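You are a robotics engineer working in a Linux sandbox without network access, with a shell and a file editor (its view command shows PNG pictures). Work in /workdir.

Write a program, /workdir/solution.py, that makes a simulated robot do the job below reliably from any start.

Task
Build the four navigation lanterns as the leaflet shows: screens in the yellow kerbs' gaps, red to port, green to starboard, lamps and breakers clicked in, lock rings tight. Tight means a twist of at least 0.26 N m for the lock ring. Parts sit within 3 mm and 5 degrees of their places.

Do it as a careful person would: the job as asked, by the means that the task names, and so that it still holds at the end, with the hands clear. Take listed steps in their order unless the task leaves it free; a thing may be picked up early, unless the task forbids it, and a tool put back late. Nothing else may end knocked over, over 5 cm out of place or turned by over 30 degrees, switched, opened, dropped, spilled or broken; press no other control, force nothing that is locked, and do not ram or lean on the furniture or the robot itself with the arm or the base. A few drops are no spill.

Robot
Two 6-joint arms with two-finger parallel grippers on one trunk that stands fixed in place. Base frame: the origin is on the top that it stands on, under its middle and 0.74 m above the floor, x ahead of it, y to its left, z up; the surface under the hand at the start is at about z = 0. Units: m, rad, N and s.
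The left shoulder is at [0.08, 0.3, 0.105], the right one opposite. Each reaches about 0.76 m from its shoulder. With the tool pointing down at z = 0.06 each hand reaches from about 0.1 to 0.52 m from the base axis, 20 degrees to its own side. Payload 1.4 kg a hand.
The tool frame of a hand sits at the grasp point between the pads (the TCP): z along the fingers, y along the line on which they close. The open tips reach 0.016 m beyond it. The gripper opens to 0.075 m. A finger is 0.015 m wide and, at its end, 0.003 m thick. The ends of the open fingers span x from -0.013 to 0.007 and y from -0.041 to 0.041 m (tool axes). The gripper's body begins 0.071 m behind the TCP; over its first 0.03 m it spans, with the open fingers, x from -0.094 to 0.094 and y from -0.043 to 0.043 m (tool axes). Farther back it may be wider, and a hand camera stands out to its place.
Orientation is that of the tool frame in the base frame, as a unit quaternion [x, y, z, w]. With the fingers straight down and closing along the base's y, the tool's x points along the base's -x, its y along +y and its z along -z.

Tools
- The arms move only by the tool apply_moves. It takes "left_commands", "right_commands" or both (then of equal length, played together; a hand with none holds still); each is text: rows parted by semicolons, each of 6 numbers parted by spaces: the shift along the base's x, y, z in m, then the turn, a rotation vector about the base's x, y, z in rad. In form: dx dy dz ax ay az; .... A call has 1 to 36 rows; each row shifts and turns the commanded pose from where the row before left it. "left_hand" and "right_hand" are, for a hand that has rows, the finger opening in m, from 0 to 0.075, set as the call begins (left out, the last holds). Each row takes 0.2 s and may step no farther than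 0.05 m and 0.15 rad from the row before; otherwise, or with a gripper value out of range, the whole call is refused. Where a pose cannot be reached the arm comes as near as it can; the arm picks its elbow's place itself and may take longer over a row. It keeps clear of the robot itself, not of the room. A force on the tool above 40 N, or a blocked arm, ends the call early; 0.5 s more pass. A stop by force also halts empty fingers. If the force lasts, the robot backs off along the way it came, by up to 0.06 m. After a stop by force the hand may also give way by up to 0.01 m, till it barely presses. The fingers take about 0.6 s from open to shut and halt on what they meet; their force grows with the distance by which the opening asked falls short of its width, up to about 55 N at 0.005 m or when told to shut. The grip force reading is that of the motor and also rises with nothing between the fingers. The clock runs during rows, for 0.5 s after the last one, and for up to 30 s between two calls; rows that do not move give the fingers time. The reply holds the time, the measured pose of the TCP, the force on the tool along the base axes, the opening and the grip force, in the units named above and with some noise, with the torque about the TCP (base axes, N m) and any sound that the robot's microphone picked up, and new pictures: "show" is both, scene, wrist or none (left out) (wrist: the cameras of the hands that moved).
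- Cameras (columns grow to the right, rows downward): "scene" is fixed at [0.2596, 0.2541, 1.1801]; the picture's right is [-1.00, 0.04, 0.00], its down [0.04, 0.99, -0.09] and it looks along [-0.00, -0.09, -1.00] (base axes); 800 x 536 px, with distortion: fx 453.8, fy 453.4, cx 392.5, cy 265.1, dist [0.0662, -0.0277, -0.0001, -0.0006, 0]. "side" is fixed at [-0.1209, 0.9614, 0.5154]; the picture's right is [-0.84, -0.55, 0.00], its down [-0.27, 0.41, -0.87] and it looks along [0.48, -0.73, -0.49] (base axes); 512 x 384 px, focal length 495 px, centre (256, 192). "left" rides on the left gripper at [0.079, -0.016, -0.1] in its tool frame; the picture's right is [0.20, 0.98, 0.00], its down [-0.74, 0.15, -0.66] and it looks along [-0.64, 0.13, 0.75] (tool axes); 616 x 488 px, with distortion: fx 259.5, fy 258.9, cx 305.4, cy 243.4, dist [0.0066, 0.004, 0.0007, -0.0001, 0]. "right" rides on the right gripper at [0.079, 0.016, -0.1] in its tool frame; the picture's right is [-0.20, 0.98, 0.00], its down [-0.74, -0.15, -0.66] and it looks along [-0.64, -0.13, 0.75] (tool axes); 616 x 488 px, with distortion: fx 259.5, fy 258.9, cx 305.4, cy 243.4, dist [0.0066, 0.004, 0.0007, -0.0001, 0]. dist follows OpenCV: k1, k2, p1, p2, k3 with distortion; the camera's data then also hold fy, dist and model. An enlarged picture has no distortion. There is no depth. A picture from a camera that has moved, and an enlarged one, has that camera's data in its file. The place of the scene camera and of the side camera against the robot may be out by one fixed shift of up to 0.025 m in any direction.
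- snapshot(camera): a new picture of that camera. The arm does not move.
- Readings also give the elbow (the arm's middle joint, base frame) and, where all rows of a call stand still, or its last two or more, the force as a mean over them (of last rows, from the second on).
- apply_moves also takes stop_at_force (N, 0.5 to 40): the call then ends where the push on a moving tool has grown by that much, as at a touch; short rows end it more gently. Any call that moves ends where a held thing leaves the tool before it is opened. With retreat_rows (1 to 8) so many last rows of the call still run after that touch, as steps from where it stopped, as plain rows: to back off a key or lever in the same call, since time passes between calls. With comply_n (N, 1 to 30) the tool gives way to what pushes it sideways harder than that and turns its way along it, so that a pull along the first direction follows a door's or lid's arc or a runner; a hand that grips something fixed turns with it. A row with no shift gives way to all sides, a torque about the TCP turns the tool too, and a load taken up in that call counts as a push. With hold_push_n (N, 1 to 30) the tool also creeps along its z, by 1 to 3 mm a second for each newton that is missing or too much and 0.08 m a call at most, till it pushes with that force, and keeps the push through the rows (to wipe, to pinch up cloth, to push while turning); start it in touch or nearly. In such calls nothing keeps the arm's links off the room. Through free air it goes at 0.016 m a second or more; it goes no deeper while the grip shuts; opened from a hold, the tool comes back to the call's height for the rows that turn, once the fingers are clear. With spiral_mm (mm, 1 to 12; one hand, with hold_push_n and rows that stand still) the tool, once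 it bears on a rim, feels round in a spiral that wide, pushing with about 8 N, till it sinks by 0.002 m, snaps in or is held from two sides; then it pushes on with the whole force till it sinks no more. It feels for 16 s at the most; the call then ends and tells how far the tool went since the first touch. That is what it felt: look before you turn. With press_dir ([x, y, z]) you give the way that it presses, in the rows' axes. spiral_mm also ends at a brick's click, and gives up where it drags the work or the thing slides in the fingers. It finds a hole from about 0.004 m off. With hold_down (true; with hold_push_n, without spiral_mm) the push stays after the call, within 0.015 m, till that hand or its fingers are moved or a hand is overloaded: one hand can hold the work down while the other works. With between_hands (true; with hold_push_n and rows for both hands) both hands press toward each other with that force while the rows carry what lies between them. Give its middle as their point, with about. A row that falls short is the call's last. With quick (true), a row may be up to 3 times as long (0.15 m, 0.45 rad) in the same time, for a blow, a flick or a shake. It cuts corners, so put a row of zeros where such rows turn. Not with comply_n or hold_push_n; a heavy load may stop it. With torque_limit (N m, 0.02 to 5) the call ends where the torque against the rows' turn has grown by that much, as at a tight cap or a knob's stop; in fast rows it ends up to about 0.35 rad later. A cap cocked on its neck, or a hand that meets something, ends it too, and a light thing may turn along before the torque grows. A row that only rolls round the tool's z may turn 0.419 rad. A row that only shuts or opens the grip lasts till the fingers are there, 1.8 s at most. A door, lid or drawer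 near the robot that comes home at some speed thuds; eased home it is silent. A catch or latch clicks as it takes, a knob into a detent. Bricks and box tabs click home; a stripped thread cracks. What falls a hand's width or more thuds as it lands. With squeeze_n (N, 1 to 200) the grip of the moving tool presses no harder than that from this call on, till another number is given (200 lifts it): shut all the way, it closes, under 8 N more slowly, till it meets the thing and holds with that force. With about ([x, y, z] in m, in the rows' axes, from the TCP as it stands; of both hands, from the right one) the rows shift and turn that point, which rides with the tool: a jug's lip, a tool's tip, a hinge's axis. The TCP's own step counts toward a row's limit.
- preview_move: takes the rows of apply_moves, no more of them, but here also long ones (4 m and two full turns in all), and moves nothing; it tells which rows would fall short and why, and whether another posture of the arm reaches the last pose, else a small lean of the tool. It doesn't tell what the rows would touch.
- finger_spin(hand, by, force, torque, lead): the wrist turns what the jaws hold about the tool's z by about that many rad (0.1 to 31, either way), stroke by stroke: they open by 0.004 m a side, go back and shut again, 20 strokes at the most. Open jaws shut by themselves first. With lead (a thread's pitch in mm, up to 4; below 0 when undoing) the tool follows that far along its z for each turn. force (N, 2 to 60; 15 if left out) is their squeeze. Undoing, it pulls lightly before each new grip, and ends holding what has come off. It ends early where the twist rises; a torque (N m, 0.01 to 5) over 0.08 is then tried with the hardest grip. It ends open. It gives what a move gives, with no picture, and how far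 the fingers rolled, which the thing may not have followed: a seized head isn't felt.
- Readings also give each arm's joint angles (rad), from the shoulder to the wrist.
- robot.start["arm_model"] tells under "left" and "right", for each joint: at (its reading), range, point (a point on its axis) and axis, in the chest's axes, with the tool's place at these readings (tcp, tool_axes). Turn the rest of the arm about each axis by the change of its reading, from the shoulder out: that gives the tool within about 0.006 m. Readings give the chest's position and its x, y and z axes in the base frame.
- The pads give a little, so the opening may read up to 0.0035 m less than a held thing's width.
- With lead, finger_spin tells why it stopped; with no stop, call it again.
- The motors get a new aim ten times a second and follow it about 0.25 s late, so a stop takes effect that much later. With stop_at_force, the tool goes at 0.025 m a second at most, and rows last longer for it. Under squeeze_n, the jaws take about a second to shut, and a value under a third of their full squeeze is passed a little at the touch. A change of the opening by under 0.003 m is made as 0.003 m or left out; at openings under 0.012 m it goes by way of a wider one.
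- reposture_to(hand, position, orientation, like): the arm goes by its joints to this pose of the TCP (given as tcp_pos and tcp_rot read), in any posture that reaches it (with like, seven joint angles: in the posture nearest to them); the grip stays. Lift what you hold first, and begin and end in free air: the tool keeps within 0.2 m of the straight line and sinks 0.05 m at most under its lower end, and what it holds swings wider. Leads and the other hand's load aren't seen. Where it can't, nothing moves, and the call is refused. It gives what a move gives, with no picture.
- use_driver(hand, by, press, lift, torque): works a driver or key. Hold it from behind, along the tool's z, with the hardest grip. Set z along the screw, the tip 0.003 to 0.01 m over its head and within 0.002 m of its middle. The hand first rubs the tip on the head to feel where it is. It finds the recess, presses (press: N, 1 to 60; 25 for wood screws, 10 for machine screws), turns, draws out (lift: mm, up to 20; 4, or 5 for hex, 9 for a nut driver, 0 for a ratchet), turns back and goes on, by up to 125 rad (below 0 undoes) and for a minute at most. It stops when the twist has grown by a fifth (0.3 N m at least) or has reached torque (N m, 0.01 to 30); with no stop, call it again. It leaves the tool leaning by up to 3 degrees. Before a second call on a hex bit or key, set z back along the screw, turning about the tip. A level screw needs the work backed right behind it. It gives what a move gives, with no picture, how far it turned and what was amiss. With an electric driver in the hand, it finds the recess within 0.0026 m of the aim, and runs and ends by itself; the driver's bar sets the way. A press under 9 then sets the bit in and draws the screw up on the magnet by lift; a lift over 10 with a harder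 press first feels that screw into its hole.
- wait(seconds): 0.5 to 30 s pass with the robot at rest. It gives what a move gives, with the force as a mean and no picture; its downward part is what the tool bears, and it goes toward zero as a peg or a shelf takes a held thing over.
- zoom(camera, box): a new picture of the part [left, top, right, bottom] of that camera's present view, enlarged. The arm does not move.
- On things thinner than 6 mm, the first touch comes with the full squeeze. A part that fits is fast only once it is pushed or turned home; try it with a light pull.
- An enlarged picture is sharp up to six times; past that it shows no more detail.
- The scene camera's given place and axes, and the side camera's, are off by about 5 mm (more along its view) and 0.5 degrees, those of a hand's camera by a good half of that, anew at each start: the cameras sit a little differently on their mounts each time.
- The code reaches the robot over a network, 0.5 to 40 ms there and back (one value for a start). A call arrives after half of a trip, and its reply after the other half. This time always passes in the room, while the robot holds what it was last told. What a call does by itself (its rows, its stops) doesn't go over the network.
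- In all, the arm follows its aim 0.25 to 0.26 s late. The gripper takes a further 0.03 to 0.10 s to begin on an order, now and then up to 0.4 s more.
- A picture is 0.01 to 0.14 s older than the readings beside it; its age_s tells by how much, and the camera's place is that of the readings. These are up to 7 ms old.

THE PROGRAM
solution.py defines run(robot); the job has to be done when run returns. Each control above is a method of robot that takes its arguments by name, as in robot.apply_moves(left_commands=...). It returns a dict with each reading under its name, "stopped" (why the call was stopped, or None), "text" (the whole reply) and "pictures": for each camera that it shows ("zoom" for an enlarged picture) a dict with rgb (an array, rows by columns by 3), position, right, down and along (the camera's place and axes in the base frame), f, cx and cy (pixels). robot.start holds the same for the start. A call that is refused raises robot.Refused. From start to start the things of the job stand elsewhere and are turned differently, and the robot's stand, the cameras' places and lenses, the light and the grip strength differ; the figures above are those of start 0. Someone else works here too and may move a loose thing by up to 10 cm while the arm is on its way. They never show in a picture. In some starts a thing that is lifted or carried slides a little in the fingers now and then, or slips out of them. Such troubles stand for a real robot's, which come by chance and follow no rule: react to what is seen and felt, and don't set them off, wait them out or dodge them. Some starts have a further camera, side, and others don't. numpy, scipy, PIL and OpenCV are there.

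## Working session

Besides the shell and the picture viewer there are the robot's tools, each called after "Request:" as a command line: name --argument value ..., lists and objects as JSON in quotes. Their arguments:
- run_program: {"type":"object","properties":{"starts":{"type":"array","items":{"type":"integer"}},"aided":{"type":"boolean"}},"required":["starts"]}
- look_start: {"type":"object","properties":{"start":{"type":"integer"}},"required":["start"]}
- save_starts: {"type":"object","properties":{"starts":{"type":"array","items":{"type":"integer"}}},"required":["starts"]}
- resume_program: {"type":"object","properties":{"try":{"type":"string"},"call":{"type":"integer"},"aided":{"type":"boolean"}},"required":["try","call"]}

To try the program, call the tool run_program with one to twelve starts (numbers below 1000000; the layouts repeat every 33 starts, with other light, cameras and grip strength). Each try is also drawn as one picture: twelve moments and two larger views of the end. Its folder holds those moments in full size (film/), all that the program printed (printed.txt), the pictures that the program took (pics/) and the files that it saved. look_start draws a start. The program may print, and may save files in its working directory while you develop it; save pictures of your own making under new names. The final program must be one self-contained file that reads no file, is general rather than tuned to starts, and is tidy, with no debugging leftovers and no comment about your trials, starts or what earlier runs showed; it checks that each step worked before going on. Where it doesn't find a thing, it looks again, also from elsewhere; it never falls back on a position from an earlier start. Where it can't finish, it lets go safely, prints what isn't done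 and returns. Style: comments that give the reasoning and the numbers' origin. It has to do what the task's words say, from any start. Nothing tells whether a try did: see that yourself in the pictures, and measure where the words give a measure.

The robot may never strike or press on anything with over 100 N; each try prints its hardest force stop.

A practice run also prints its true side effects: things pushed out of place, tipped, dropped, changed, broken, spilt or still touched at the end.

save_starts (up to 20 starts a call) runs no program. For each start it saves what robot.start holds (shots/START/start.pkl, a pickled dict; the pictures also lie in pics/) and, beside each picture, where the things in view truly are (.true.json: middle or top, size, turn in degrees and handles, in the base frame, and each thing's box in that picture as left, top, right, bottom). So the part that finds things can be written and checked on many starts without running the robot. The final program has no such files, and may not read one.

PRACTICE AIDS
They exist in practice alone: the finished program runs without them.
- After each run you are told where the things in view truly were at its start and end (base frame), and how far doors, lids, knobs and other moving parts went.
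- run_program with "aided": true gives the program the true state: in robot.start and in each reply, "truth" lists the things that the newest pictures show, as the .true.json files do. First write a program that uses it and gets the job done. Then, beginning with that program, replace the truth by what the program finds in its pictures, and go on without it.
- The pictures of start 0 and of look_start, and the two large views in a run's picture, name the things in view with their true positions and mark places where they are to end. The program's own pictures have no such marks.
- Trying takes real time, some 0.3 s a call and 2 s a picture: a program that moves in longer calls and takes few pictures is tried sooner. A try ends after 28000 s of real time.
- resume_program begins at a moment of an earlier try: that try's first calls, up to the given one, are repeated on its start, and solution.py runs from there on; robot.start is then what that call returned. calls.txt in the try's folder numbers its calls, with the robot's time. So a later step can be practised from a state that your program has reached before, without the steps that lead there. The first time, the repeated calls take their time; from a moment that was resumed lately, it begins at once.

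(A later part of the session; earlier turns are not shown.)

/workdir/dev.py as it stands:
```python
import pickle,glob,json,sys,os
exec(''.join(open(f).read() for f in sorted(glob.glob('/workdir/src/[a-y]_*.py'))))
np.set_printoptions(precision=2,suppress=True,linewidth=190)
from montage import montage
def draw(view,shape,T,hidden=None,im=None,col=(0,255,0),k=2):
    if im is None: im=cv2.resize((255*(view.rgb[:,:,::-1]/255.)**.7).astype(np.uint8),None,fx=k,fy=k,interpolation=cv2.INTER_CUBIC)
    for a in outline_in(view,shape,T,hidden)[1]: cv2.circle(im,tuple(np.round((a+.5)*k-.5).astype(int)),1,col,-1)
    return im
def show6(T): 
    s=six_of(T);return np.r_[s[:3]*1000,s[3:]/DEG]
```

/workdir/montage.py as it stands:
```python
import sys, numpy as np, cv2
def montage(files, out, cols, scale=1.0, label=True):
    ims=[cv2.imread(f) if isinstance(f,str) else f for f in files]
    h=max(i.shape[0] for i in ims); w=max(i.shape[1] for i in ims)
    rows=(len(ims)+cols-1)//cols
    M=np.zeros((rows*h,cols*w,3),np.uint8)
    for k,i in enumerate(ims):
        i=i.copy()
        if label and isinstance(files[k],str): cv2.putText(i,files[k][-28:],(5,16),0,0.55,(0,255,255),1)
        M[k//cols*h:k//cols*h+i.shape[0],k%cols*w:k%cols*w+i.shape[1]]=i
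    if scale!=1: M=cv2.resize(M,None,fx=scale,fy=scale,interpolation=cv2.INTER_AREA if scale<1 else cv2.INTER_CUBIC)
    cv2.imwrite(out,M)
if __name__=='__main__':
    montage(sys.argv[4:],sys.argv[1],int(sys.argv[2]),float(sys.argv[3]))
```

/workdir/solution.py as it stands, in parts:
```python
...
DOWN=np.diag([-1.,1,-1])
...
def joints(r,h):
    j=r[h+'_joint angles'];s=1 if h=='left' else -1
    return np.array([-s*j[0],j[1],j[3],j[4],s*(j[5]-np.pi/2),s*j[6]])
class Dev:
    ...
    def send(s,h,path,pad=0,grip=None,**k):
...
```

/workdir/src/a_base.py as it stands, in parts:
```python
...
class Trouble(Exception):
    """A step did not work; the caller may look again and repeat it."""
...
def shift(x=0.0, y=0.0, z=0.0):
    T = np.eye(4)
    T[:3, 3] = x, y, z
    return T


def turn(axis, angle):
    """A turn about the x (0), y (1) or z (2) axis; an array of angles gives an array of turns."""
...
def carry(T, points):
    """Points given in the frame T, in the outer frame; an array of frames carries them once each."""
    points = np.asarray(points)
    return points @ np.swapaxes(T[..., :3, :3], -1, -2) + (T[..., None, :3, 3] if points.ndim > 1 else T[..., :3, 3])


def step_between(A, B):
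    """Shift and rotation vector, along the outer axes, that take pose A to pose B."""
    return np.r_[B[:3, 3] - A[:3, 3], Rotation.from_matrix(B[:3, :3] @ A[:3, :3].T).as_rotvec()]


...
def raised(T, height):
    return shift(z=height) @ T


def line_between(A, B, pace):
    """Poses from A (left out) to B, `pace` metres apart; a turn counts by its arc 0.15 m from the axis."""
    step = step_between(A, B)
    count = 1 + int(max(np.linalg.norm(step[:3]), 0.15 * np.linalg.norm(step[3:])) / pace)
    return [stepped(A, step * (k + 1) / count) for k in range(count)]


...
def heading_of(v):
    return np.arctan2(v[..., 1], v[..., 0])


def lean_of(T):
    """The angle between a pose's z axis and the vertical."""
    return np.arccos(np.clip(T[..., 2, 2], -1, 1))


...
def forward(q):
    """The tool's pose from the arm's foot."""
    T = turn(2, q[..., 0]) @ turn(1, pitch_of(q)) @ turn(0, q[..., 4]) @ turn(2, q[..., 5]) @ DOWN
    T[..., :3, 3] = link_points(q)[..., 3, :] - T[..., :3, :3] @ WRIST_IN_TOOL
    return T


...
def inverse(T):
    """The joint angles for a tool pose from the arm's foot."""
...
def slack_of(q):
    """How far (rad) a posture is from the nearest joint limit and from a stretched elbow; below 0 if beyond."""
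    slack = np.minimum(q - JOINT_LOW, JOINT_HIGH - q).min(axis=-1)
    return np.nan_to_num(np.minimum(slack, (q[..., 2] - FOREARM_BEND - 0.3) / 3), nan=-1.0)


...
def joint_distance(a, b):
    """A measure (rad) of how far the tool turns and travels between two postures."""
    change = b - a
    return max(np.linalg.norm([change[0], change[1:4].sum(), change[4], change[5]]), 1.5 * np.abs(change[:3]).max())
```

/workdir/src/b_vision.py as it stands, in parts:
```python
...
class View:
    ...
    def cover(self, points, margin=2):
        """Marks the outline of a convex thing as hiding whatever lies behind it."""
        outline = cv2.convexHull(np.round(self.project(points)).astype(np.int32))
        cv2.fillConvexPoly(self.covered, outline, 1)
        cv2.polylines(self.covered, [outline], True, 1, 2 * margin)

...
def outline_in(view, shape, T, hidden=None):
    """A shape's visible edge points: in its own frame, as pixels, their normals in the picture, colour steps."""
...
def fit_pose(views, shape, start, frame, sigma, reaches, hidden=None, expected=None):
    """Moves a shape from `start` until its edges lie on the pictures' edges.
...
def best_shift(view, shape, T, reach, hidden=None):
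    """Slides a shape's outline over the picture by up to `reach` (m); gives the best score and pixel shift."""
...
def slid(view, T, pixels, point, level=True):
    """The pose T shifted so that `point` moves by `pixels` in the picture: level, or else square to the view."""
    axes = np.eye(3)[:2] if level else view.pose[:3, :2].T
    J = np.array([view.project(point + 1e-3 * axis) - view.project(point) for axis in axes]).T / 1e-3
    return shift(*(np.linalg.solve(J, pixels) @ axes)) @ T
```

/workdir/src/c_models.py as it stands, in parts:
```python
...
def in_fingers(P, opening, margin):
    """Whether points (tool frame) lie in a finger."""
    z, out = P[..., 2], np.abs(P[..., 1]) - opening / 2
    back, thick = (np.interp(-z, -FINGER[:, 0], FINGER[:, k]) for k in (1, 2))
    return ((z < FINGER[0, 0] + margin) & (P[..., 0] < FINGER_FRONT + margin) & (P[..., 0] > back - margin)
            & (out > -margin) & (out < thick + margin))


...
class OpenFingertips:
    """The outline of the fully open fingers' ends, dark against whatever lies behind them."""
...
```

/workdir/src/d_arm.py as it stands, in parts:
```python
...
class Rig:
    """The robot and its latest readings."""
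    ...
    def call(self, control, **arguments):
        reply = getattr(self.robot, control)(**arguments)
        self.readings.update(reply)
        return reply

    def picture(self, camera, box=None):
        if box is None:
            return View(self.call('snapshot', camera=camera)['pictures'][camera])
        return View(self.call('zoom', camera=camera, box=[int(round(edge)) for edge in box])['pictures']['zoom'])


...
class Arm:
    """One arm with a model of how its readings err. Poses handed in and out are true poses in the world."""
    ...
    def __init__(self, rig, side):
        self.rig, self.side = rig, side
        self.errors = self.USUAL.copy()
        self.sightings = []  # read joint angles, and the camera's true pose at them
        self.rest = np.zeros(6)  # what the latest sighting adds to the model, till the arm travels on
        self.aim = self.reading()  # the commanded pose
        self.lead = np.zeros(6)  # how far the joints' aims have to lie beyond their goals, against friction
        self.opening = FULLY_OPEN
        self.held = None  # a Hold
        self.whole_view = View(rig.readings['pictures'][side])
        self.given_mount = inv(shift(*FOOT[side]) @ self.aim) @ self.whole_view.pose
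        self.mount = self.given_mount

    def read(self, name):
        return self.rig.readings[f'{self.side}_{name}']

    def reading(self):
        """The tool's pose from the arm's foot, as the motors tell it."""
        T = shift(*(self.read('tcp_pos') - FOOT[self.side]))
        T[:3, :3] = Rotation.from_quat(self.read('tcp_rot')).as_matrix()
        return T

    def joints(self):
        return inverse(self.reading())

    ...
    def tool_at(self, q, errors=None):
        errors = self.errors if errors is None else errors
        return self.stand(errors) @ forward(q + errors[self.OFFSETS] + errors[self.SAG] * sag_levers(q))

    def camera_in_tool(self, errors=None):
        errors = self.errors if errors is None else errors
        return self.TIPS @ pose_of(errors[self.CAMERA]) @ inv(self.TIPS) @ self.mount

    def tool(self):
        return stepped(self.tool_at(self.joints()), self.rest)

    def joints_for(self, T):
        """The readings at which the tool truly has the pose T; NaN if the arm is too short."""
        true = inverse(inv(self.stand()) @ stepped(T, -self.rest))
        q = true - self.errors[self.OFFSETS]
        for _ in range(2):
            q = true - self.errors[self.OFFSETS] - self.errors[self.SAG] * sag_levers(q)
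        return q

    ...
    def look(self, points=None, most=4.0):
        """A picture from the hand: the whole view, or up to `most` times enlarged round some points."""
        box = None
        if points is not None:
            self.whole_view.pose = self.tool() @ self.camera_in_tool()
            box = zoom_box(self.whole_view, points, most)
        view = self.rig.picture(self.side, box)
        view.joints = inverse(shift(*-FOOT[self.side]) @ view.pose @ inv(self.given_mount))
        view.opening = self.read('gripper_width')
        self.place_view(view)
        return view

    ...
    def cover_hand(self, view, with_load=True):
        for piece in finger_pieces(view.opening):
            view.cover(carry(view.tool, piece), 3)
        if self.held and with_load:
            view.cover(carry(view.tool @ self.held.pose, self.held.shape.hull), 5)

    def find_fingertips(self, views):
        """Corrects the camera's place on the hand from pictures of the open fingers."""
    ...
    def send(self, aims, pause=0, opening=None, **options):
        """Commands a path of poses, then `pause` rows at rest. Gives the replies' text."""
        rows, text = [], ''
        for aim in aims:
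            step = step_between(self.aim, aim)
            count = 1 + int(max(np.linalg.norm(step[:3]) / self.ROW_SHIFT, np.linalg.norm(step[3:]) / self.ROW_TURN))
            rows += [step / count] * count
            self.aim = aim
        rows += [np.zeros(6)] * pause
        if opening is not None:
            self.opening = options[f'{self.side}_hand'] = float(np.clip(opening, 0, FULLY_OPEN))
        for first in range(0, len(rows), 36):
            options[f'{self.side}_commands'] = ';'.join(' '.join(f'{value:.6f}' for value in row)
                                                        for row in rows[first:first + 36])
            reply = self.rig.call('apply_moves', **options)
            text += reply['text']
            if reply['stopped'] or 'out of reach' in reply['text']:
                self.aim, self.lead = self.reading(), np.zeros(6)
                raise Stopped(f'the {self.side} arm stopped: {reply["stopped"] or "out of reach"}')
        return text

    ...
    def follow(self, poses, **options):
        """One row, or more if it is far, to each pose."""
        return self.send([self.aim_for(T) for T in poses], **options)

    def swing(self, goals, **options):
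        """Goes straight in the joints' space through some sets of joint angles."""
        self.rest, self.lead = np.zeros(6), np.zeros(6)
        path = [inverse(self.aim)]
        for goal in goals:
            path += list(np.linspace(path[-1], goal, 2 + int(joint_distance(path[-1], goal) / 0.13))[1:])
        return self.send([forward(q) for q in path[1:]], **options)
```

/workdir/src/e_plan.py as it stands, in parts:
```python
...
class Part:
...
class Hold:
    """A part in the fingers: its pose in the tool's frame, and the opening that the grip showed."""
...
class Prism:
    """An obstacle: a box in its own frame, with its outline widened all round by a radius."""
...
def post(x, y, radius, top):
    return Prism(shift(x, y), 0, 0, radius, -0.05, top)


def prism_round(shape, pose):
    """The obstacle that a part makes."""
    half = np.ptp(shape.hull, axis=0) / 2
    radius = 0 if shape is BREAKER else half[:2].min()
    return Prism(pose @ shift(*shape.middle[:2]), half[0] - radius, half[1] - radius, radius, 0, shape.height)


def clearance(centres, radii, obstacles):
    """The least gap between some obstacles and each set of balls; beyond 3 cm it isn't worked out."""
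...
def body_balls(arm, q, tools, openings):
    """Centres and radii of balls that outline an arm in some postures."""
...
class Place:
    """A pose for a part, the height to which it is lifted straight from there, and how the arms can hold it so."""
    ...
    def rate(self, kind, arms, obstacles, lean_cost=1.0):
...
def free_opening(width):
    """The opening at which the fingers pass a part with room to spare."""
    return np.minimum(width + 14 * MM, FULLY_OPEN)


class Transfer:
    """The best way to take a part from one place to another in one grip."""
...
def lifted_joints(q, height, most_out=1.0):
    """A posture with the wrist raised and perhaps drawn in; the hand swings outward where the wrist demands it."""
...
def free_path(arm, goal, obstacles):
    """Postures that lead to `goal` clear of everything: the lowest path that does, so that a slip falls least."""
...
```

```bash
cd /workdir && cat > src/f_bench.py <<'E'

# ---------------------------------------------------------------------------------------------------- the bench

BAR = Bar()


class Bench:
    """What is known of the bench: the bar's pose, the parts, and everything else that is in the way."""

    def __init__(self):
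        self.bar = None
        self.parts, self.fixtures = [], []

    def on_bar(self, station, x=0.0, z=0.0):
        return self.bar @ shift(x, STATION_Y[station], z)

    def obstacles(self, without=None):
        x0, x1, _, y1 = BOARD
        found = [Prism(self.bar @ shift((x0 + x1) / 2), (x1 - x0) / 2, y1, 0, -0.05, BOARD_TOP)]
        for station in range(4):
            found += [Prism(self.on_bar(station), 0, 0, radius * MM, 0, top)
                      for radius, top in ((30, FOOT_TOP), (24.5, NECK_TOP), (17, COLLAR_TOP))]
            found.append(Prism(self.on_bar(station, HOLDER_X), 9 * MM, 15 * MM, 0, 0, HOLDER_TOP))
        return found + self.fixtures + [prism_round(part.shape, part.pose) for part in self.parts
                                        if part is not without and part.pose is not None]

    def cover_built(self, view):
        for part in self.parts:
            if part.built:
                view.cover(carry(part.pose, part.shape.hull))

    def sight_bar(self, arm, doubt=3 * MM, learn=False):
        """Takes a picture and corrects the arm's pose by the bar in it. `doubt`: how far off the arm may be."""
        view = arm.look()
        arm.cover_hand(view)
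        self.cover_built(view)
        start = self.bar
        if doubt > 4 * MM:
            nearest = min((self.on_bar(k)[:3, 3] for k in range(4)), key=lambda p: np.linalg.norm(p - view.tool[:3, 3]))
            start = slid(view, start, best_shift(view, BAR, start, doubt)[1], nearest)
        reaches = [reach for reach in np.array([8, 5, 3, 2, 1, 1]) * MM if reach <= doubt]
        fit = fit_pose([view], BAR, start, view.tool, [doubt / 2] * 3 + [doubt / 0.4] * 3, reaches, expected=self.bar)
        view.fit = fit
        if fit.support < 0.55 or fit.count < 80:
            raise Trouble(f'the {arm.side} hand does not make out the bar')
        (arm.learn if learn else arm.take_sighting)(view, self.bar @ inv(fit.pose) @ view.pose)
        return view

    def viewpoints(self, arm):
        """Postures from which the hand sees the bar well from a safe height, the most different ones first."""
        q = np.random.default_rng(0).uniform([-1.6, -0.9, 0.6, -0.3, -0.7, -1.6], [1.6, 1.1, 2.5, 1.45, 0.7, 1.6],
                                             (20000, 6))
        tools = arm.tool_at(q)
        lanterns = np.array([self.on_bar(k, HOLDER_X / 2, FOOT_TOP)[:3, 3] for k in range(4)])
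        seen = carry(inv(tools @ arm.camera_in_tool()), lanterns)
        well = ((np.abs(seen[..., :2]) < seen[..., 2:] * [0.8, 0.55]).all(axis=-1)
                & (np.linalg.norm(seen, axis=-1) < 0.4)).sum(axis=1)
        range_ = np.linalg.norm(seen, axis=-1).min(axis=1)
        fit = ((well >= 2) & (tools[:, 2, 3] > 0.11) & (tools[:, 2, 3] < 0.2) & (lean_of(tools) > 130 * DEG)
               & (slack_of(q) > 5 * DEG))
        centres, radii = body_balls(arm, q[fit], tools[fit], FULLY_OPEN)
        fit[fit] = clearance(centres, radii + 0.02, self.obstacles()) > 0.025
        fit &= range_ < np.percentile(range_[fit], 20) + 0.06
        q, chosen = q[fit], [np.argmin(range_[fit] - 0.03 * well[fit])]
        for _ in range(13):
            chosen.append(np.linalg.norm(q[:, None] - q[chosen], axis=-1).min(axis=1).argmax())
        return q[chosen]

    def calibrate(self, arm):
        """Fits the arm's model to eight views of the bar."""
        views = []
        for q in self.viewpoints(arm):
            try:
                arm.swing(free_path(arm, q, self.obstacles()), pause=1, opening=FULLY_OPEN)
                if not views and not arm.find_fingertips([arm.look(OpenFingertips().points)]):
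                    continue
                views.append(self.sight_bar(arm, 30 * MM if len(views) < 2 else 10 * MM, learn=True))
            except Trouble:
                continue
            if len(views) == 8:
                break
        if len(views) < 4:
            raise Trouble(f'the {arm.side} arm could not be calibrated on the bar')
E
cat > build.py <<'E'
import glob,sys
src=''.join(open(f).read() for f in sorted(glob.glob('/workdir/src/[a-y]_*.py')))
for f in sys.argv[1:]: src+='\n\n'+open(f).read()
open('/workdir/solution.py','w').write(src)
compile(src,'solution.py','exec')
E
cat > x0.py <<'E'
import pickle
np.set_printoptions(precision=2,suppress=True,linewidth=190)
def s6(s): return np.r_[s[:3]/MM,s[3:]/DEG]
def bench0():
    b=Bench();b.bar=shift(.3344,.0484,0)
    def add(k,c,xy,yaw=0,rest=0,z=0): b.parts.append(Part(k,c,shift(*xy,z)@turn(2,yaw*DEG)@(k.rests[rest] if rest is not None else np.eye(4))))
    add(LAMPS,'',(.34,.369),151,1);add(LAMPS,'',(.424,.316),90,1);add(LAMPS,'',(.517,.427),60,1);add(LAMPS,'',(.13,-.015),0,1)
    add(SCREENS[0],'',(.436,.162),-22);add(SCREENS[0],'',(.536,.557),-36);add(SCREENS[1],'',(.336,.421),101);add(SCREENS[2],'',(.452,.262),-5)
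    add(LENSES,'red',(.078,-.13));add(LENSES,'clear',(.168,-.327));add(LENSES,'clear',(.426,-.107));add(LENSES,'green',(.535,-.146))
    for xy in((.148,.157),(.224,.564),(.395,.541),(.505,-.245)): add(RINGS,'',xy)
    for k,c in enumerate(('red','purple','purple','orange')): add(BREAKERS,c,(.317-.013*k,-.268-.043*k),163,None,.005)
    b.fixtures=[post(0,0,.055,.08),post(0,0,.025,1),Prism(shift(.65,.12),.11,.23,0,0,.3),Prism(shift(.8,0),.08,1,0,0,1),Prism(shift(.245,.385),.022,.09,0,0,.02),Prism(shift(.298,-.333)@turn(2,163*DEG),.02,.095,0,0,.015)]
    b.fixtures+=[Prism(shift(.06,y),.04,.1,0,0,.02) for y in(.3,-.3)]+[post(.06,y,.05,.15) for y in (.3,-.3)][:0]
    return b
E
cat > x1.py <<'E'
def run(robot):
    rig=Rig(robot);b=bench0();a=Arm(rig,'left');r=Arm(rig,'right')
    r.swing([lifted_joints(r.joints(),.05),np.array([-1.2,-.5,2.2,.7,0,0])])
    b.calibrate(a);e=a.errors;print(len(a.sightings),e[:6]/DEG,e[6:12],s6(e[12:18]),s6(e[18:]))
    P=b.on_bar(0,-.06,.075)@shift(y=-.045)@turn(2,-.5)@turn(1,-.2)@DOWN
    a.swing(free_path(a,a.joints_for(P),b.obstacles()),opening=.02)
    lag=lambda:(inverse(a.aim)-a.joints())/DEG
    print('arrive',lag())
    for k in range(3): rig.call('wait',seconds=1);print('wait',lag(),s6(step_between(a.tool(),P)))
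    q=a.joints_for(P)
    for j in range(6):
        for d in (1.5,-1.5):
            dq=np.eye(6)[j]*d*DEG
            a.send([forward(q+dq),forward(q+dq),forward(q)]);print(j,d,lag(),s6(step_between(a.tool(),P))[:3])
    A=(a.joints_for(raised(P,.008))-q)+np.array([.7,0,0,0,1,1.5])*DEG
    for k in range(6):
        a.send([forward(q+a.lead+A),forward(q+a.lead+A),forward(q+a.lead)]);m=step_between(a.tool(),P)
        a.lead+=q-a.joints();print('repeat',s6(m),lag())
        v=b.sight_bar(a);print('   rest',s6(a.rest),round(v.fit.support,2));a.rest[:]=0
    a.send([],pause=4,opening=.005)
    z0=a.tool()[2,3]
    for dz in list(np.arange(.005,.04,.005))+list(np.arange(.04,.062,.002)):
        T=raised(P,-dz)
        try: a.follow([T])
        except Stopped as s: print(s,rig.readings['text']);break
        print(round(dz/MM),s6(step_between(a.tool(),T)),rig.readings['left_ft_force'],(a.tool()@[.002,0,.016,1])[2]/MM)
        if abs(rig.readings['left_ft_force'][2])>30:break
    a.follow([P]);print(s6(step_between(a.tool(),P)))
    try: a.follow(line_between(P,raised(P,-.06),.005),stop_at_force=8)
    except Stopped as s: print(s,rig.readings['text'][:400])
    print((a.tool()@[.002,0,.016,1])[2]/MM)
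    a.follow([P]);print(s6(step_between(a.tool(),P)))
    z=robot.snapshot(camera='left');print(list(z))
E
python3 build.py x0.py x1.py && cat > t8.py <<'E'
from dev import *
exec(open('x0.py').read())
class R: start=pickle.load(open('shots/0/start.pkl','rb'))
import time
rig=Rig(R);b=bench0();arms=[Arm(rig,h) for h in FOOT]
for a in arms:
    t=time.time();Q=b.viewpoints(a);print(np.c_[Q/DEG,a.tool_at(Q)[:,:3,3]][:8],time.time()-t)
    t=time.time();print([len(free_path(a,q,b.obstacles())) for q in Q],time.time()-t)
for p in b.parts[::2]:
    t=time.time();pl=Place(p.pose,.04).rate(p.kind,arms,b.obstacles(p));print(p,np.isfinite(pl.costs).sum(1),pl.costs.min(1),round(time.time()-t,2))
E
python3 t8.py
```

```text
[[-27.67  -8.29 114.63  58.65 -33.25 -52.55   0.27   0.12   0.12]
 [-50.39  28.55  68.13  66.32   3.14  88.59   0.33  -0.08   0.13]
 [-10.04 -44.03 143.04  39.39 -22.37  74.5    0.26   0.16   0.14]
 [-81.4  -31.17 125.01  64.72  36.95  -0.51   0.18   0.15   0.16]
 [-63.24  29.67  67.92  65.41  32.42 -50.2    0.36  -0.03   0.16]
 [-68.13 -19.24 132.86  76.91  36.2  -89.51   0.24   0.21   0.13]
 [-44.67  32.64  61.11  82.37 -39.65  -3.8    0.26  -0.04   0.16]
 [ -6.44 -16.41 121.41  81.9  -10.    17.91   0.18   0.24   0.12]] 0.17147564888000488
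[1, 1, 1, 1, 1, 1, 1, 1, 1, 1, 1, 1, 1, 1] 0.622166633605957
[[ 62.41  -6.89 121.2   20.86 -24.24  32.62   0.31  -0.02   0.13]
 [ 48.09  37.41  64.11  55.91  32.09 -85.98   0.3    0.16   0.13]
 [ 60.37  39.5   56.42  63.97  -9.08  91.04   0.37   0.11   0.11]
 [ 17.93   5.28 110.46  80.81  38.24   6.72   0.21  -0.15   0.13]
 [ 29.9  -26.55 136.7   52.27  28.89 -81.81   0.18  -0.1    0.12]
 [ 11.01 -23.94 130.77  46.31  32.15  77.72   0.31  -0.2    0.11]
 [ 73.93  20.77  83.59  60.7  -34.24 -44.8    0.23   0.06   0.11]
 [ 78.9   16.63  76.26  77.78 -10.7   26.49   0.17   0.03   0.16]] 0.162322998046875
[1, 1, 3, 1, 1, 1, 1, 1, 1, 1, 1, 1, 1, 1] 0.700026273727417
lamp [6 0] [0.2 inf] 0.01
lamp [1 0] [0.6 inf] 0.0
wide screen [63  2] [0.16 2.06] 0.02
narrow screen [25  0] [0.22  inf] 0.01
red lens [12 12] [0.27 0.07] 0.03
clear lens [ 7 12] [0.74 0.17] 0.03
lock ring [9 8] [0.37 0.76] 0.05
lock ring [9 0] [0.48  inf] 0.01
red breaker [ 0 17] [ inf 0.29] 0.01
purple breaker [ 0 18] [ inf 0.28] 0.01
```

Request:
run_program --starts '[0]'

```text
start 0: the program ran to its end; ended at 96 s after 72 calls; force stops 0; side effects: none; picture: runs/007_start0/film.png
truly, at the start (base frame, m): wide light screen middle [0.436, 0.162, 0.018], turned -22.0 degrees; red lantern lens middle [0.078, -0.13, 0.025], turned -29.0 degrees; narrow light screen middle [0.336, 0.421, 0.018], turned 101.0 degrees; clear lantern lens middle [0.168, -0.327, 0.025], turned -142.0 degrees; medium light screen middle [0.452, 0.262, 0.018], turned -5.0 degrees; clear lantern lens middle [0.426, -0.107, 0.025], turned 179.0 degrees; wide light screen middle [0.536, 0.557, 0.018], turned -36.0 degrees; green lantern lens middle [0.535, -0.146, 0.025], turned -108.0 degrees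; lantern lamp middle [0.424, 0.316, 0.009], turned -1.0 degrees; lock ring middle [0.148, 0.157, 0.007], turned -25.0 degrees; three amp blade breaker middle [0.291, -0.354, 0.022], turned -107.0 degrees; lantern lamp middle [0.517, 0.427, 0.009], turned -28.0 degrees; lock ring middle [0.224, 0.564, 0.007], turned 78.0 degrees; ten amp blade breaker middle [0.317, -0.268, 0.022], turned -107.0 degrees; lantern lamp middle [0.34, 0.369, 0.009], turned -29.0 degrees; lock ring middle [0.395, 0.541, 0.007], turned 125.0 degrees
truly, at the end (base frame, m): wide light screen middle [0.436, 0.162, 0.018], turned -22.0 degrees; red lantern lens middle [0.078, -0.13, 0.025], turned -29.0 degrees; narrow light screen middle [0.336, 0.421, 0.018], turned 101.0 degrees; clear lantern lens middle [0.168, -0.327, 0.025], turned -142.0 degrees; medium light screen middle [0.452, 0.262, 0.018], turned -5.0 degrees; clear lantern lens middle [0.426, -0.107, 0.025], turned 179.0 degrees; wide light screen middle [0.536, 0.557, 0.018], turned -36.0 degrees; green lantern lens middle [0.535, -0.146, 0.025], turned -108.0 degrees; lantern lamp middle [0.424, 0.316, 0.009], turned -1.0 degrees; lock ring middle [0.148, 0.157, 0.007], turned -25.0 degrees; three amp blade breaker middle [0.291, -0.354, 0.022], turned -107.0 degrees; lantern lamp middle [0.517, 0.427, 0.009], turned -28.0 degrees; lock ring middle [0.224, 0.564, 0.007], turned 78.0 degrees; ten amp blade breaker middle [0.317, -0.268, 0.022], turned -107.0 degrees; lantern lamp middle [0.34, 0.369, 0.009], turned -29.0 degrees; lock ring middle [0.395, 0.541, 0.007], turned 125.0 degrees
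 0.13  0.22] 0.91
repeat [-0.61 -1.34  0.14  0.06 -0.07  0.14] [-0.23  0.28  0.11 -0.24 -0.24 -0.22]
   rest [ 0.03  0.81  0.09 -0.01  0.13  0.26] 0.92
repeat [-0.26  0.26 -0.21  0.07  0.05  0.03] [-0.23  0.29  0.15 -0.2  -0.21 -0.2 ]
   rest [-0.42  1.06  0.18  0.12  0.01  0.17] 0.9
5 [ 0.27  0.72  0.13 -0.01 -0.15  0.39] [-0.3, -0.4, 1.6] 53.7863784506408
10 [ 0.27  0.33 -0.07 -0.01 -0.15  0.39] [0.4, 0.7, 1.1] 48.99341487970911
15 [ 0.81  0.69  0.23 -0.02 -0.14  0.5 ] [-0.2, -0.2, 0.8] 43.687592178957594
20 [ 0.6   0.78 -0.07 -0.02 -0.14  0.5 ] [2.0, -1.3, 1.5] 38.99357854798425
25 [ 1.    0.01 -0.22 -0.04 -0.25  0.5 ] [-0.1, 0.2, 1.0] 34.13188636522542
30 [ 1.06  0.18 -0.18 -0.02 -0.13  0.5 ] [0.2, -1.1, 0.1] 29.101819183410495
35 [ 0.64  0.48 -0.23 -0.04 -0.24  0.5 ] [-1.3, 1.0, 0.5] 24.142035205493464
40 [ 0.74 -0.01 -0.9  -0.   -0.13  0.39] [0.0, -0.3, 0.5] 19.816592110083228
40 [ 0.84 -0.02 -1.   -0.   -0.13  0.39] [0.3, 0.2, 0.3] 19.915141787558884
42 [ 1.02  0.36 -2.69 -0.02 -0.13  0.5 ] [-0.2, 0.7, 3.4] 19.61038502791235
44 [ 0.82  0.17 -4.5  -0.02 -0.13  0.5 ] [-0.6, 1.1, 6.0] 19.414943714797428
46 [ 0.92  0.15 -6.53  0.03  0.09  0.5 ] [0.7, -0.9, 7.6] 19.44948193993399
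48 [ 1.02  0.15 -8.32  0.03  0.09  0.5 ] [-0.1, -1.0, 9.3] 19.2484554962368
50 [  1.38   0.7  -10.21   0.02   0.1    0.5 ] [1.3, -0.7, 10.9] 19.138430574258557
52 [  1.2    0.43 -12.22   0.03   0.1    0.5 ] [0.6, -1.0, 12.6] 19.14351442223459
54 [  1.13   0.25 -14.03   0.32   0.26   0.4 ] [1.0, 0.6, 13.1] 18.964794644318236
56 [  1.32   0.33 -15.93   0.31   0.26   0.41] [-1.3, 0.3, 14.5] 18.861450104573514
58 [  1.6    0.59 -17.75   0.35   0.49   0.55] [-0.6, 1.8, 15.3] 18.687810859274947
60 [  1.59   0.58 -19.62   0.38   0.61   0.55] [-0.7, 1.0, 17.3] 18.556188457308263
[ 2.49 -1.5   4.45 -0.36 -0.65  0.34]
the left arm stopped: stopped in row 11 (left hand): the force on the tool changed by as much as was asked; the commanded pose now lies on the row's line, as far along as the tool got clock: 94.9
left_tcp_pos: [0.2692, 0.1275, 0.04]
left_tcp_rot: [0.248, 0.96, -0.035, 0.124]
left_ft_force: [0.1, 0.2, 1.1]
left_moment: [0.03, 0.02, 0.0]
left_gripper_width: 0.0051
left_finger_force: 0.1
left_joint angles: [0.686, -0.019, 0.0, 2.176, 0.73, 1.609, 0.175]
left_elbow: [0.0711, 0.2908, 0.369]
right_tcp_pos: [0.1592, -0.555, 0.1577]
right_tcp_rot: [0.525, 0.771, -0.204, 0.296]
right_ft
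19.951520413880232
[ 0.45  0.37  2.56 -0.04 -0.38  0.13]
['stopped', 'text', 'taken', 'pictures']
```

```bash
cd /workdir && head -32 runs/007_start0/printed.txt; ls runs/007_start0
```

```text
8 [ 0.24 -0.29 -0.59  4.41 -1.17 -0.38] [ 0.    0.03  0.03  0.11  0.21 -0.  ] [19.32  0.05 -7.27  0.16 -1.26  0.24] [-0.66 -0.28 -0.26  0.42  0.03  0.4 ]
arrive [ 0.32  0.42  0.01 -0.1  -0.1  -0.3 ]
wait [ 0.18  0.37 -0.1  -0.09 -0.11 -0.16] [ 1.19  0.76 -0.85 -0.04  0.22  0.16]
wait [ 0.18  0.37 -0.12 -0.07 -0.11 -0.16] [ 1.19  0.76 -0.75 -0.04  0.22  0.16]
wait [ 0.18  0.37 -0.12 -0.07 -0.11 -0.16] [ 1.19  0.76 -0.75 -0.04  0.22  0.16]
0 1.5 [-0.15  0.28 -0.14 -0.02 -0.23 -0.13] [-0.21 -1.39 -0.5 ]
0 -1.5 [ 0.13  0.29 -0.2  -0.04 -0.09  0.05] [ 1.02 -0.46 -0.3 ]
1 1.5 [ 0.21 -0.33  0.01 -0.15 -0.15 -0.18] [0.94 0.04 1.34]
1 -1.5 [ 0.1   0.28 -0.01 -0.17  0.02  0.06] [ 0.84 -0.06 -1.09]
2 1.5 [ 0.12  0.1  -0.1  -0.11 -0.16 -0.08] [ 0.81 -0.45  0.05]
2 -1.5 [ 0.27  0.04  0.19 -0.08 -0.18 -0.08] [ 0.01  0.99 -0.97]
3 1.5 [ 0.14  0.13 -0.17 -0.07 -0.15  0.01] [ 1.   -0.56  0.25]
3 -1.5 [-0.1  -0.04  0.05 -0.02  0.1   0.11] [-0.25 -0.11 -0.05]
4 1.5 [ 0.12 -0.02 -0.03 -0.16 -0.35  0.06] [ 0.31 -0.94  0.22]
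4 -1.5 [ 0.17 -0.04  0.02 -0.15 -0.01 -0.04] [0.89 0.23 0.13]
5 1.5 [-0.15 -0.02 -0.01 -0.08  0.13 -0.08] [ 0.15 -0.39  0.12]
5 -1.5 [ 0.01  0.1  -0.18  0.07 -0.18  0.03] [ 0.13 -0.73  0.37]
repeat [-1.16 -0.87 -2.07  0.07  0.28 -0.56] [-0.26  0.24  0.25 -0.24 -0.18 -0.28]
   rest [-0.02  1.7  -0.17  0.08  0.15  0.25] 0.93
repeat [ 0.   -0.23  1.05 -0.07 -0.03  0.13] [-0.26  0.17  0.08 -0.05 -0.19 -0.15]
   rest [-0.52  1.1   0.39  0.17  0.09  0.17] 0.93
repeat [ 0.61 -0.45  0.04 -0.18  0.    0.01] [-0.16  0.23  0.01 -0.16 -0.35 -0.2 ]
   rest [-0.56  0.94 -0.42  0.08  0.09  0.49] 0.91
repeat [ 0.5   1.48 -0.79  0.07  0.06 -0.2 ] [ 0.13  0.22  0.2  -0.27 -0.43 -0.69]
   rest [-0.1   1.77  0.01  0.01  0.13  0.22] 0.91
repeat [-0.61 -1.34  0.14  0.06 -0.07  0.14] [-0.23  0.28  0.11 -0.24 -0.24 -0.22]
   rest [ 0.03  0.81  0.09 -0.01  0.13  0.26] 0.92
repeat [-0.26  0.26 -0.21  0.07  0.05  0.03] [-0.23  0.29  0.15 -0.2  -0.21 -0.2 ]
   rest [-0.42  1.06  0.18  0.12  0.01  0.17] 0.9
5 [ 0.27  0.72  0.13 -0.01 -0.15  0.39] [-0.3, -0.4, 1.6] 53.7863784506408
10 [ 0.27  0.33 -0.07 -0.01 -0.15  0.39] [0.4, 0.7, 1.1] 48.99341487970911
15 [ 0.81  0.69  0.23 -0.02 -0.14  0.5 ] [-0.2, -0.2, 0.8] 43.687592178957594
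calls.txt
film
film.png
pics
printed.txt
solution.py
```

```bash
cd /workdir && python3 - <<'E'
s=open('src/d_arm.py').read()
s=s.replace('''        view.joints = inverse(shift(*-FOOT[self.side]) @ view.pose @ inv(self.given_mount))
''','''        self.reading = shift(*-FOOT[self.side]) @ view.pose @ inv(self.given_mount)  # the arm may have crept on
        view.joints = self.joints()
''')
s=s.replace('''    def reading(self):
        """The tool's pose from the arm's foot, as the motors tell it."""
        T = shift(*(self.read('tcp_pos') - FOOT[self.side]))
        T[:3, :3] = Rotation.from_quat(self.read('tcp_rot')).as_matrix()
        return T
''','''    def take_reading(self):
        """Notes the tool's pose from the arm's foot, as the motors tell it."""
        self.reading = shift(*(self.read('tcp_pos') - FOOT[self.side]))
        self.reading[:3, :3] = Rotation.from_quat(self.read('tcp_rot')).as_matrix()
''').replace("inverse(self.reading())","inverse(self.reading)")
s=s.replace("        self.aim = self.reading()  # the commanded pose","        self.take_reading()\n        self.aim = self.reading  # the commanded pose")
s=s.replace("""            text += reply['text']
""","""            text += reply['text']
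            self.take_reading()
""").replace("self.reading(), np.zeros(6)","self.reading, np.zeros(6)")
s+='''
    def settle(self, T, tolerance, tries=4):
        """Brings the tool to T in spite of friction and play, by always creeping up to it from the same side.

        That side is above, so the pitch joints lag just as they will on the way down from here.
        """
        q = self.joints_for(T)
        if np.isnan(q).any():
            raise Trouble(f'the {self.side} arm does not reach that far')
        run_up = 2 * (q - self.joints_for(raised(T, -2.5 * MM))) + np.array([0.6, 0, 0, 0, 0.7, 1.0]) * DEG
        if not self.lead.any():
            self.lead = -0.2 * DEG * np.clip(run_up / (0.5 * DEG), -1, 1)  # friction holds a joint back by 0.2 degrees
        for _ in range(tries):
            self.send([forward(np.clip(q + self.lead + share * run_up, JOINT_LOW, JOINT_HIGH))
                       for share in (1, 1, 0.7, 0.45, 0.25, 0.1, 0, 0)])
            miss = step_between(self.tool(), T)
            if DEBUG: print('      settle', s6(miss), self.lead / DEG)
            if np.hypot(*miss[:2]) < tolerance and abs(miss[2]) < 2 * tolerance:
                break
            self.lead = np.clip(self.lead + 0.8 * (q - self.joints()), -1.5 * DEG, 1.5 * DEG)

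    def set_fingers(self, opening, squeeze=None):
        options = {} if squeeze is None else {'squeeze_n': squeeze}
        self.send([], pause=3, opening=opening, **options)
        return self.read('gripper_width')
'''
open('src/d_arm.py','w').write(s)
E
cat > src/h_job.py <<'E'

# ------------------------------------------------------------------------------------------------------ handling

def fit_resting(views, shape, expected, doubt, turns=(0,), hidden=None, height_doubt=1.5 * MM):
    """Finds a resting part within `doubt` of where it is expected, trying some turns about the vertical."""
    middle = shift(*carry(expected, shape.middle))
    tries = [middle @ turn(2, angle) @ inv(middle) @ expected for angle in turns]
    found = [(*best_shift(views[0], shape, T, doubt, hidden), T) for T in tries]
    _, pixels, T = max(found, key=lambda one: one[0])
    T = slid(views[0], T, pixels, middle[:3, 3])
    return fit_pose(views, shape, T, shift(*carry(T, shape.middle)),
                    [5 * MM, 5 * MM, height_doubt, 0.3 * DEG, 0.3 * DEG, 10 * DEG], np.array([2.5, 1.5, 1, 0.6, 0.5]) * MM,
                    hidden)


def nearest_alike(kind, pose, like):
    """Of the poses in which a part looks as it does at `pose`, the one turned least from `like`."""
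    if kind.round:
        return pose @ turn(2, heading_of(pose[:3, :3].T @ like[:3, 0]))
    return max(pose @ kind.symmetries, key=lambda T: np.trace(T[:3, :3].T @ like[:3, :3]))


class Hands:
    """Picks parts up and puts them down."""

    def __init__(self, rig, bench):
        self.rig, self.bench = rig, bench
        self.arms = [Arm(rig, side) for side in FOOT]

    def travel(self, arm, T, **options):
        arm.rest = np.zeros(6)
        q = arm.joints_for(T)
        if not slack_of(q) > -1 * DEG:
            raise Trouble(f'the {arm.side} arm does not reach that far')
        arm.swing(free_path(arm, q, self.bench.obstacles(arm.held and arm.held.part)), **options)

    def park(self, arm):
        """Folds an arm away to its own side, out of the other's way and of the scene camera's view."""
        q = np.array([1.75 if arm.side == 'left' else -1.75, -0.7, 2.3, 0.9, 0, 0])
        if joint_distance(arm.joints(), q) > 0.1:
            arm.swing(free_path(arm, q, self.bench.obstacles()))

    def locate(self, arm, part, doubt=10 * MM):
        """Corrects a resting part's pose by a close picture."""
        view = arm.look(part.middle() + (carry(part.pose, part.shape.hull) - part.middle()) * 1.3)
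        arm.cover_hand(view)
        range_of = lambda other: np.linalg.norm(other.middle() - view.pose[:3, 3])
        for other in self.bench.parts:
            if other is not part and other.pose is not None and 0.04 < range_of(other) < range_of(part) - 0.015:
                view.cover(carry(other.pose, other.shape.hull))
        spins = (0,) if part.kind.round and abs(part.pose[2, 2]) > 0.9 else np.array([0, -12, 12]) * DEG
        fit = fit_resting([view], part.shape, part.pose, doubt, spins)
        if DEBUG: show('locate', view, part.shape, fit, part.pose)
        if fit.support < 0.45 or fit.count < 25:
            raise Trouble(f'the {part} is not where it was')
        part.pose = nearest_alike(part.kind, fit.pose, part.pose)

    def pick(self, part, transfer):
        arm, kind = self.arms[transfer.arm], part.kind
        planned = transfer.start.tools[transfer.arm][transfer.grip]
        grip, width = inv(part.pose) @ planned, kind.widths[transfer.grip]
        self.park(self.arms[1 - transfer.arm])
        self.travel(arm, raised(planned, transfer.start.rise), opening=FULLY_OPEN, pause=1)
        self.locate(arm, part)
        T = part.pose @ grip
        arm.follow(line_between(arm.tool(), raised(T, transfer.start.rise), 0.02), opening=free_opening(width), pause=1)
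        arm.follow(line_between(raised(T, transfer.start.rise), raised(T, 3 * MM), 0.012) + [raised(T, MM), T])
        if DEBUG: print('   at grip', s6(step_between(arm.tool(), T)))
        found = arm.set_fingers(0, kind.squeeze)
        if DEBUG: print('   gripped', found, width, arm.read('finger_force'), s6(step_between(arm.tool(), T)))
        if not width - 5 * MM < found < width + 3 * MM:
            arm.set_fingers(free_opening(width))
            arm.follow(line_between(T, raised(T, transfer.start.rise), 0.012))
            raise Trouble(f'the fingers missed the {part}')
        pose = inv(arm.tool()) @ part.pose
        pose[1, 3] = inv(grip)[1, 3]  # the fingers centre what they take
        arm.held, part.pose = Hold(part, pose, found), None
        arm.follow(line_between(T, raised(T, transfer.start.rise), 0.012))

    def measure_hold(self, arm):
        """Corrects the held part's pose in the fingers by a close picture."""
        hold = arm.held
        if arm.read('gripper_width') < hold.width - 4 * MM:
            raise Trouble(f'the {hold.part} slipped out of the fingers')
        view = arm.look(carry(arm.tool() @ hold.pose, hold.shape.middle + (hold.shape.hull - hold.shape.middle) * 1.2))
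        to_tool = inv(view.tool)
        hidden = lambda P: in_fingers(carry(to_tool, P), view.opening, 0.7 * MM)
        expected = view.tool @ hold.pose
        fit = fit_pose([view], hold.shape, expected, view.tool @ shift(*PAD),
                       [2 * MM, 0.5 * MM, 2 * MM, 1 * DEG, 5 * DEG, 3 * DEG], np.array([3, 2, 1, 0.6, 0.5]) * MM, hidden)
        if DEBUG: show('hold', view, hold.shape, fit, expected, hidden)
        hold.pose = to_tool @ fit.pose

    def tool_for(self, arm, pose):
        """The tool's pose, close to its present turn, that puts the held part at `pose`."""
        return nearest_alike(arm.held.part.kind, pose, arm.tool() @ arm.held.pose) @ inv(arm.held.pose)

    def release(self, arm, pose, rise):
        hold, T = arm.held, arm.tool()
        arm.follow([T])
        arm.set_fingers(free_opening(hold.width))
        arm.held, hold.part.pose = None, pose
        arm.follow(line_between(T, raised(T, rise), 0.012))

    def line_up(self, arm, transfer):
        """Brings the held part straight over its place; gives the tool's pose at that place."""
        end = transfer.end
        self.travel(arm, raised(end.tools[transfer.arm][transfer.grip], end.rise), pause=1)
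        self.measure_hold(arm)
        T = self.tool_for(arm, end.pose)
        if end.station is not None:
            arm.settle(raised(T, end.rise), 1 * MM, tries=1)
            view = self.bench.sight_bar(arm)
            if DEBUG: print('   sight', s6(arm.rest), round(view.fit.support, 2), view.fit.count)
            arm.settle(raised(T, end.rise), 0.4 * MM)
        return T
E
cat >> x0.py <<'E'
DEBUG=True
SHOWN=[0]
def show(tag,view,shape,fit,expected,hidden=None):
    im=(255*(view.rgb[:,:,::-1]/255.)**.7).astype(np.uint8)
    for p in outline_in(view,shape,fit.pose,hidden)[1]: cv2.circle(im,tuple(np.round(p).astype(int)),1,(0,255,0),-1)
    SHOWN[0]+=1;cv2.imwrite(f'fit{SHOWN[0]:03d}_{tag}.jpg',im)
    m=shift(*shape.middle);print('  ',SHOWN[0],tag,round(fit.support,2),fit.count,s6(step_between(expected@m,fit.pose@m)))
def truth(rig,name,near):
    r=rig.call('snapshot',camera='scene')
    T=r.get('truth') or []
    T=T.get('things',T) if isinstance(T,dict) else T
    for t in T:
        if name in t['name'] and np.linalg.norm(np.array(t['centre'][:2])-near[:2])<.04: print('   TRUTH',{k:v for k,v in t.items() if k not in('box','size')})
def extra(text): return [l for l in text.split('\n') if not l.startswith(('left_','right_','chest','clock','left joints','right joints'))]
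E
cat > x1.py <<'E'
def run(robot):
    rig=Rig(robot);b=bench0();H=Hands(rig,b);a,r=H.arms
    H.park(r);b.calibrate(a)
    def put(part,seat,rise,st,over):
        ob=b.obstacles(part)
        tr=Transfer(Place(part.pose,.04).rate(part.kind,H.arms,ob),Place(seat,rise,station=st).rate(part.kind,H.arms,ob))
        print(part,tr.arm,part.kind.leans[tr.grip]/DEG,tr.cost)
        arm=H.arms[tr.arm];H.pick(part,tr);T=H.line_up(arm,tr)
        v=b.sight_bar(arm);print('   final',s6(step_between(arm.tool(),raised(T,rise))))
        arm.follow(line_between(raised(T,rise),raised(T,.02),.008))
        for dz in [.02,.016,.012,.008,.004,0]+over:
            t=arm.follow([raised(T,dz)]);print('   dz',dz,s6(step_between(arm.tool(),T)),arm.read('ft_force'),extra(t))
        arm.look()
        H.release(arm,seat,rise+.005);part.built=True
        view=arm.look(carry(seat,part.shape.hull*1.3));arm.cover_hand(view);show('seat',view,part.shape,fit_resting([view],part.shape,seat,.004),seat)
        truth(rig,part.kind.name.split()[-1],seat[:3,3])
    lamp=b.parts[0]
    H.travel(a,shift(.33,.36,.07)@turn(1,-.3)@DOWN,opening=.075);view=a.look(carry(lamp.pose,LAMP.hull));a.cover_hand(view)
    f=fit_resting([view],LAMP,lamp.pose,.01,np.arange(0,360,15)*DEG);lamp.pose=f.pose;print(f.support,heading_of(f.pose[:3,2])/DEG)
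    put(lamp,b.on_bar(0,z=.0252),.024,0,list(-np.arange(.004,.04,.004)))
    put(b.parts[4],b.on_bar(0,z=NECK_TOP)@turn(2,-123.75*DEG),.038,0,[-.002,-.004])
    H.park(a);b.calibrate(r)
    put(b.parts[10],b.on_bar(2,z=NECK_TOP),.042,2,[-.002,-.004])
    put(b.parts[16],b.on_bar(1,HOLDER_X,z=.020)@turn(2,0),.02,1,list(-np.arange(.004,.04,.004)))
    put(b.parts[12],b.on_bar(2,z=.028),.066,2,[-.002,-.004])
E
python3 build.py x0.py x1.py
```

```text
(no output)
```

Request:
run_program --starts '[0]' --aided true

```text
start 0: the program ran to its end; ended at 303 s after 207 calls; force stops 0; side effects: none; picture: runs/008_start0/film.png
truly, at the start (base frame, m): wide light screen middle [0.436, 0.162, 0.018], turned -22.0 degrees; red lantern lens middle [0.078, -0.13, 0.025], turned -29.0 degrees; narrow light screen middle [0.336, 0.421, 0.018], turned 101.0 degrees; clear lantern lens middle [0.168, -0.327, 0.025], turned -142.0 degrees; medium light screen middle [0.452, 0.262, 0.018], turned -5.0 degrees; clear lantern lens middle [0.426, -0.107, 0.025], turned 179.0 degrees; wide light screen middle [0.536, 0.557, 0.018], turned -36.0 degrees; green lantern lens middle [0.535, -0.146, 0.025], turned -108.0 degrees; lantern lamp middle [0.424, 0.316, 0.009], turned -1.0 degrees; lock ring middle [0.148, 0.157, 0.007], turned -25.0 degrees; three amp blade breaker middle [0.291, -0.354, 0.022], turned -107.0 degrees; lantern lamp middle [0.517, 0.427, 0.009], turned -28.0 degrees; lock ring middle [0.224, 0.564, 0.007], turned 78.0 degrees; ten amp blade breaker middle [0.317, -0.268, 0.022], turned -107.0 degrees; lantern lamp middle [0.34, 0.369, 0.009], turned -29.0 degrees; lock ring middle [0.395, 0.541, 0.007], turned 125.0 degrees
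truly, at the end (base frame, m): wide light screen middle [0.332, 0.182, 0.054], turned -124.0 degrees; red lantern lens middle [0.078, -0.13, 0.025], turned -29.0 degrees; narrow light screen middle [0.336, 0.421, 0.018], turned 101.0 degrees; clear lantern lens middle [0.168, -0.327, 0.025], turned -142.0 degrees; medium light screen middle [0.452, 0.262, 0.018], turned -5.0 degrees; clear lantern lens middle [0.333, 0.004, 0.061], turned -152.0 degrees; wide light screen middle [0.536, 0.557, 0.018], turned -36.0 degrees; green lantern lens middle [0.535, -0.146, 0.025], turned -108.0 degrees; lantern lamp middle [0.424, 0.316, 0.009], turned -1.0 degrees; lock ring middle [0.334, 0.005, 0.04], turned 50.0 degrees; three amp blade breaker middle [0.291, -0.354, 0.022], turned -106.0 degrees; lantern lamp middle [0.517, 0.427, 0.009], turned -28.0 degrees; lock ring middle [0.224, 0.564, 0.007], turned 78.0 degrees; ten amp blade breaker middle [0.278, 0.095, 0.04], turned -90.0 degrees; lantern lamp middle [0.334, 0.185, 0.049], turned 85.0 degrees; lock ring middle [0.395, 0.541, 0.007], turned 125.0 degrees
 []
   dz 0.016 [ -0.49   0.6  -16.8   -0.11   0.16   0.27] [-0.2, -0.2, 0.3] []
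   dz 0.012 [ -0.85   0.67 -12.4   -0.11   0.16   0.27] [-1.5, -0.8, 0.0] []
   dz 0.008 [-0.5   0.52 -8.78  0.02  0.16  0.18] [0.4, 1.3, 0.6] []
   dz 0.004 [ 0.27  0.66 -6.68 -0.09  0.04  0.16] [1.8, 2.2, 2.3] []
   dz 0 [ 0.3   0.04 -2.29 -0.31 -0.08  0.12] [0.2, 1.6, 2.1] []
   dz -0.004 [ 0.4   0.05 -1.91 -0.42 -0.08  0.1 ] [1.1, 3.5, 3.9] []
   dz -0.008 [ 1.43 -0.11 -1.65 -0.76  0.16  0.04] [3.0, 4.4, 5.7] []
   dz -0.012 [ 0.91  0.1  -1.16 -0.76  0.16  0.04] [1.0, 3.4, 6.8] []
   dz -0.016 [ 1.04  0.35 -1.16 -1.34  0.39  0.05] [0.0, 2.2, 7.5] []
   dz -0.02 [ 0.93  0.35 -0.76 -1.32  0.39 -0.06] [0.6, 3.4, 9.3] []
   dz -0.024 [ 0.84  0.27 -0.57 -1.43  0.5  -0.08] [0.6, 2.0, 11.3] []
   dz -0.028 [ 1.05  0.5  -0.43 -1.76  0.62 -0.14] [0.7, 2.6, 11.8] []
   dz -0.032 [ 1.05  0.51 -0.25 -1.88  0.62 -0.16] [0.4, 2.0, 12.6] []
   dz -0.036000000000000004 [ 1.25  0.63  0.33 -1.99  0.75 -0.18] [0.2, 0.5, 15.3] []
   12 seat 0.83 93 [-0.92  0.02  3.52  0.05  0.32 -0.63]
   TRUTH {'name': 'ten amp blade breaker', 'centre': [0.278, 0.095, 0.04], 'yaw': -90.0, 'tilt': 0, 'foot_top_z': [0.023, 0.057]}
lock ring 0 0.0 6.985190922353994
   13 locate 0.66 294 [ 0.25 -2.81 -0.02  0.39  0.29  0.18]
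   at grip [ 0.17  0.21 -1.21  0.07 -0.04 -0.13]
   gripped 0.057 0.058 21.3 [ 0.07 -0.29 -0.68  0.13  0.05  0.13]
   14 hold 0.85 281 [ 0.47 -0.05 -0.47  0.27  0.26 -0.04]
      settle [ 0.48 -0.54  3.21 -0.32 -0.46  0.11] [-0.2  -0.07  0.2  -0.2  -0.2  -0.2 ]
   sight [ 0.26  0.91 -0.11  0.17 -0.04  0.19] 0.84 610
      settle [-0.01 -0.19 -0.61 -0.09 -0.01  0.04] [-0.22 -0.34 -0.01 -0.17 -0.14 -0.09]
   final [-0.22 -0.35 -0.83  0.04 -0.01 -0.03]
   dz 0.02 [  0.26   1.01 -22.67   0.34   0.07   0.09] [1.8, -1.2, 0.2] []
   dz 0.016 [  0.98   0.99 -18.79   0.35  -0.03  -0.03] [0.9, -2.2, 0.2] []
   dz 0.012 [ -1.31   0.98 -15.51   0.67   0.22   0.09] [3.7, -4.3, 1.2] []
   dz 0.008 [ -0.14   0.74 -10.15   0.57   0.1    0.22] [-0.2, 0.8, -0.5] []
   dz 0.004 [ 0.21  1.77 -8.15  0.64  0.35  0.21] [3.9, -2.5, 2.4] []
   dz 0 [-0.61  0.48 -5.41  0.41  0.42  0.34] [1.3, -1.6, 3.0] []
   dz -0.002 [-0.51  0.66 -5.36  0.5   0.55  0.35] [2.8, -2.8, 4.3] []
   dz -0.004 [-0.69  0.46 -5.12  0.6   0.68  0.22] [1.7, -1.2, 4.7] []
   15 seat 0.4 290 [ 0.01  0.62  6.44 -0.08  0.13 -0.  ]
   TRUTH {'name': 'lock ring', 'centre': [0.334, 0.005, 0.04], 'yaw': 50.0, 'tilt': 0, 'foot_top_z': [0.033, 0.047]}
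```

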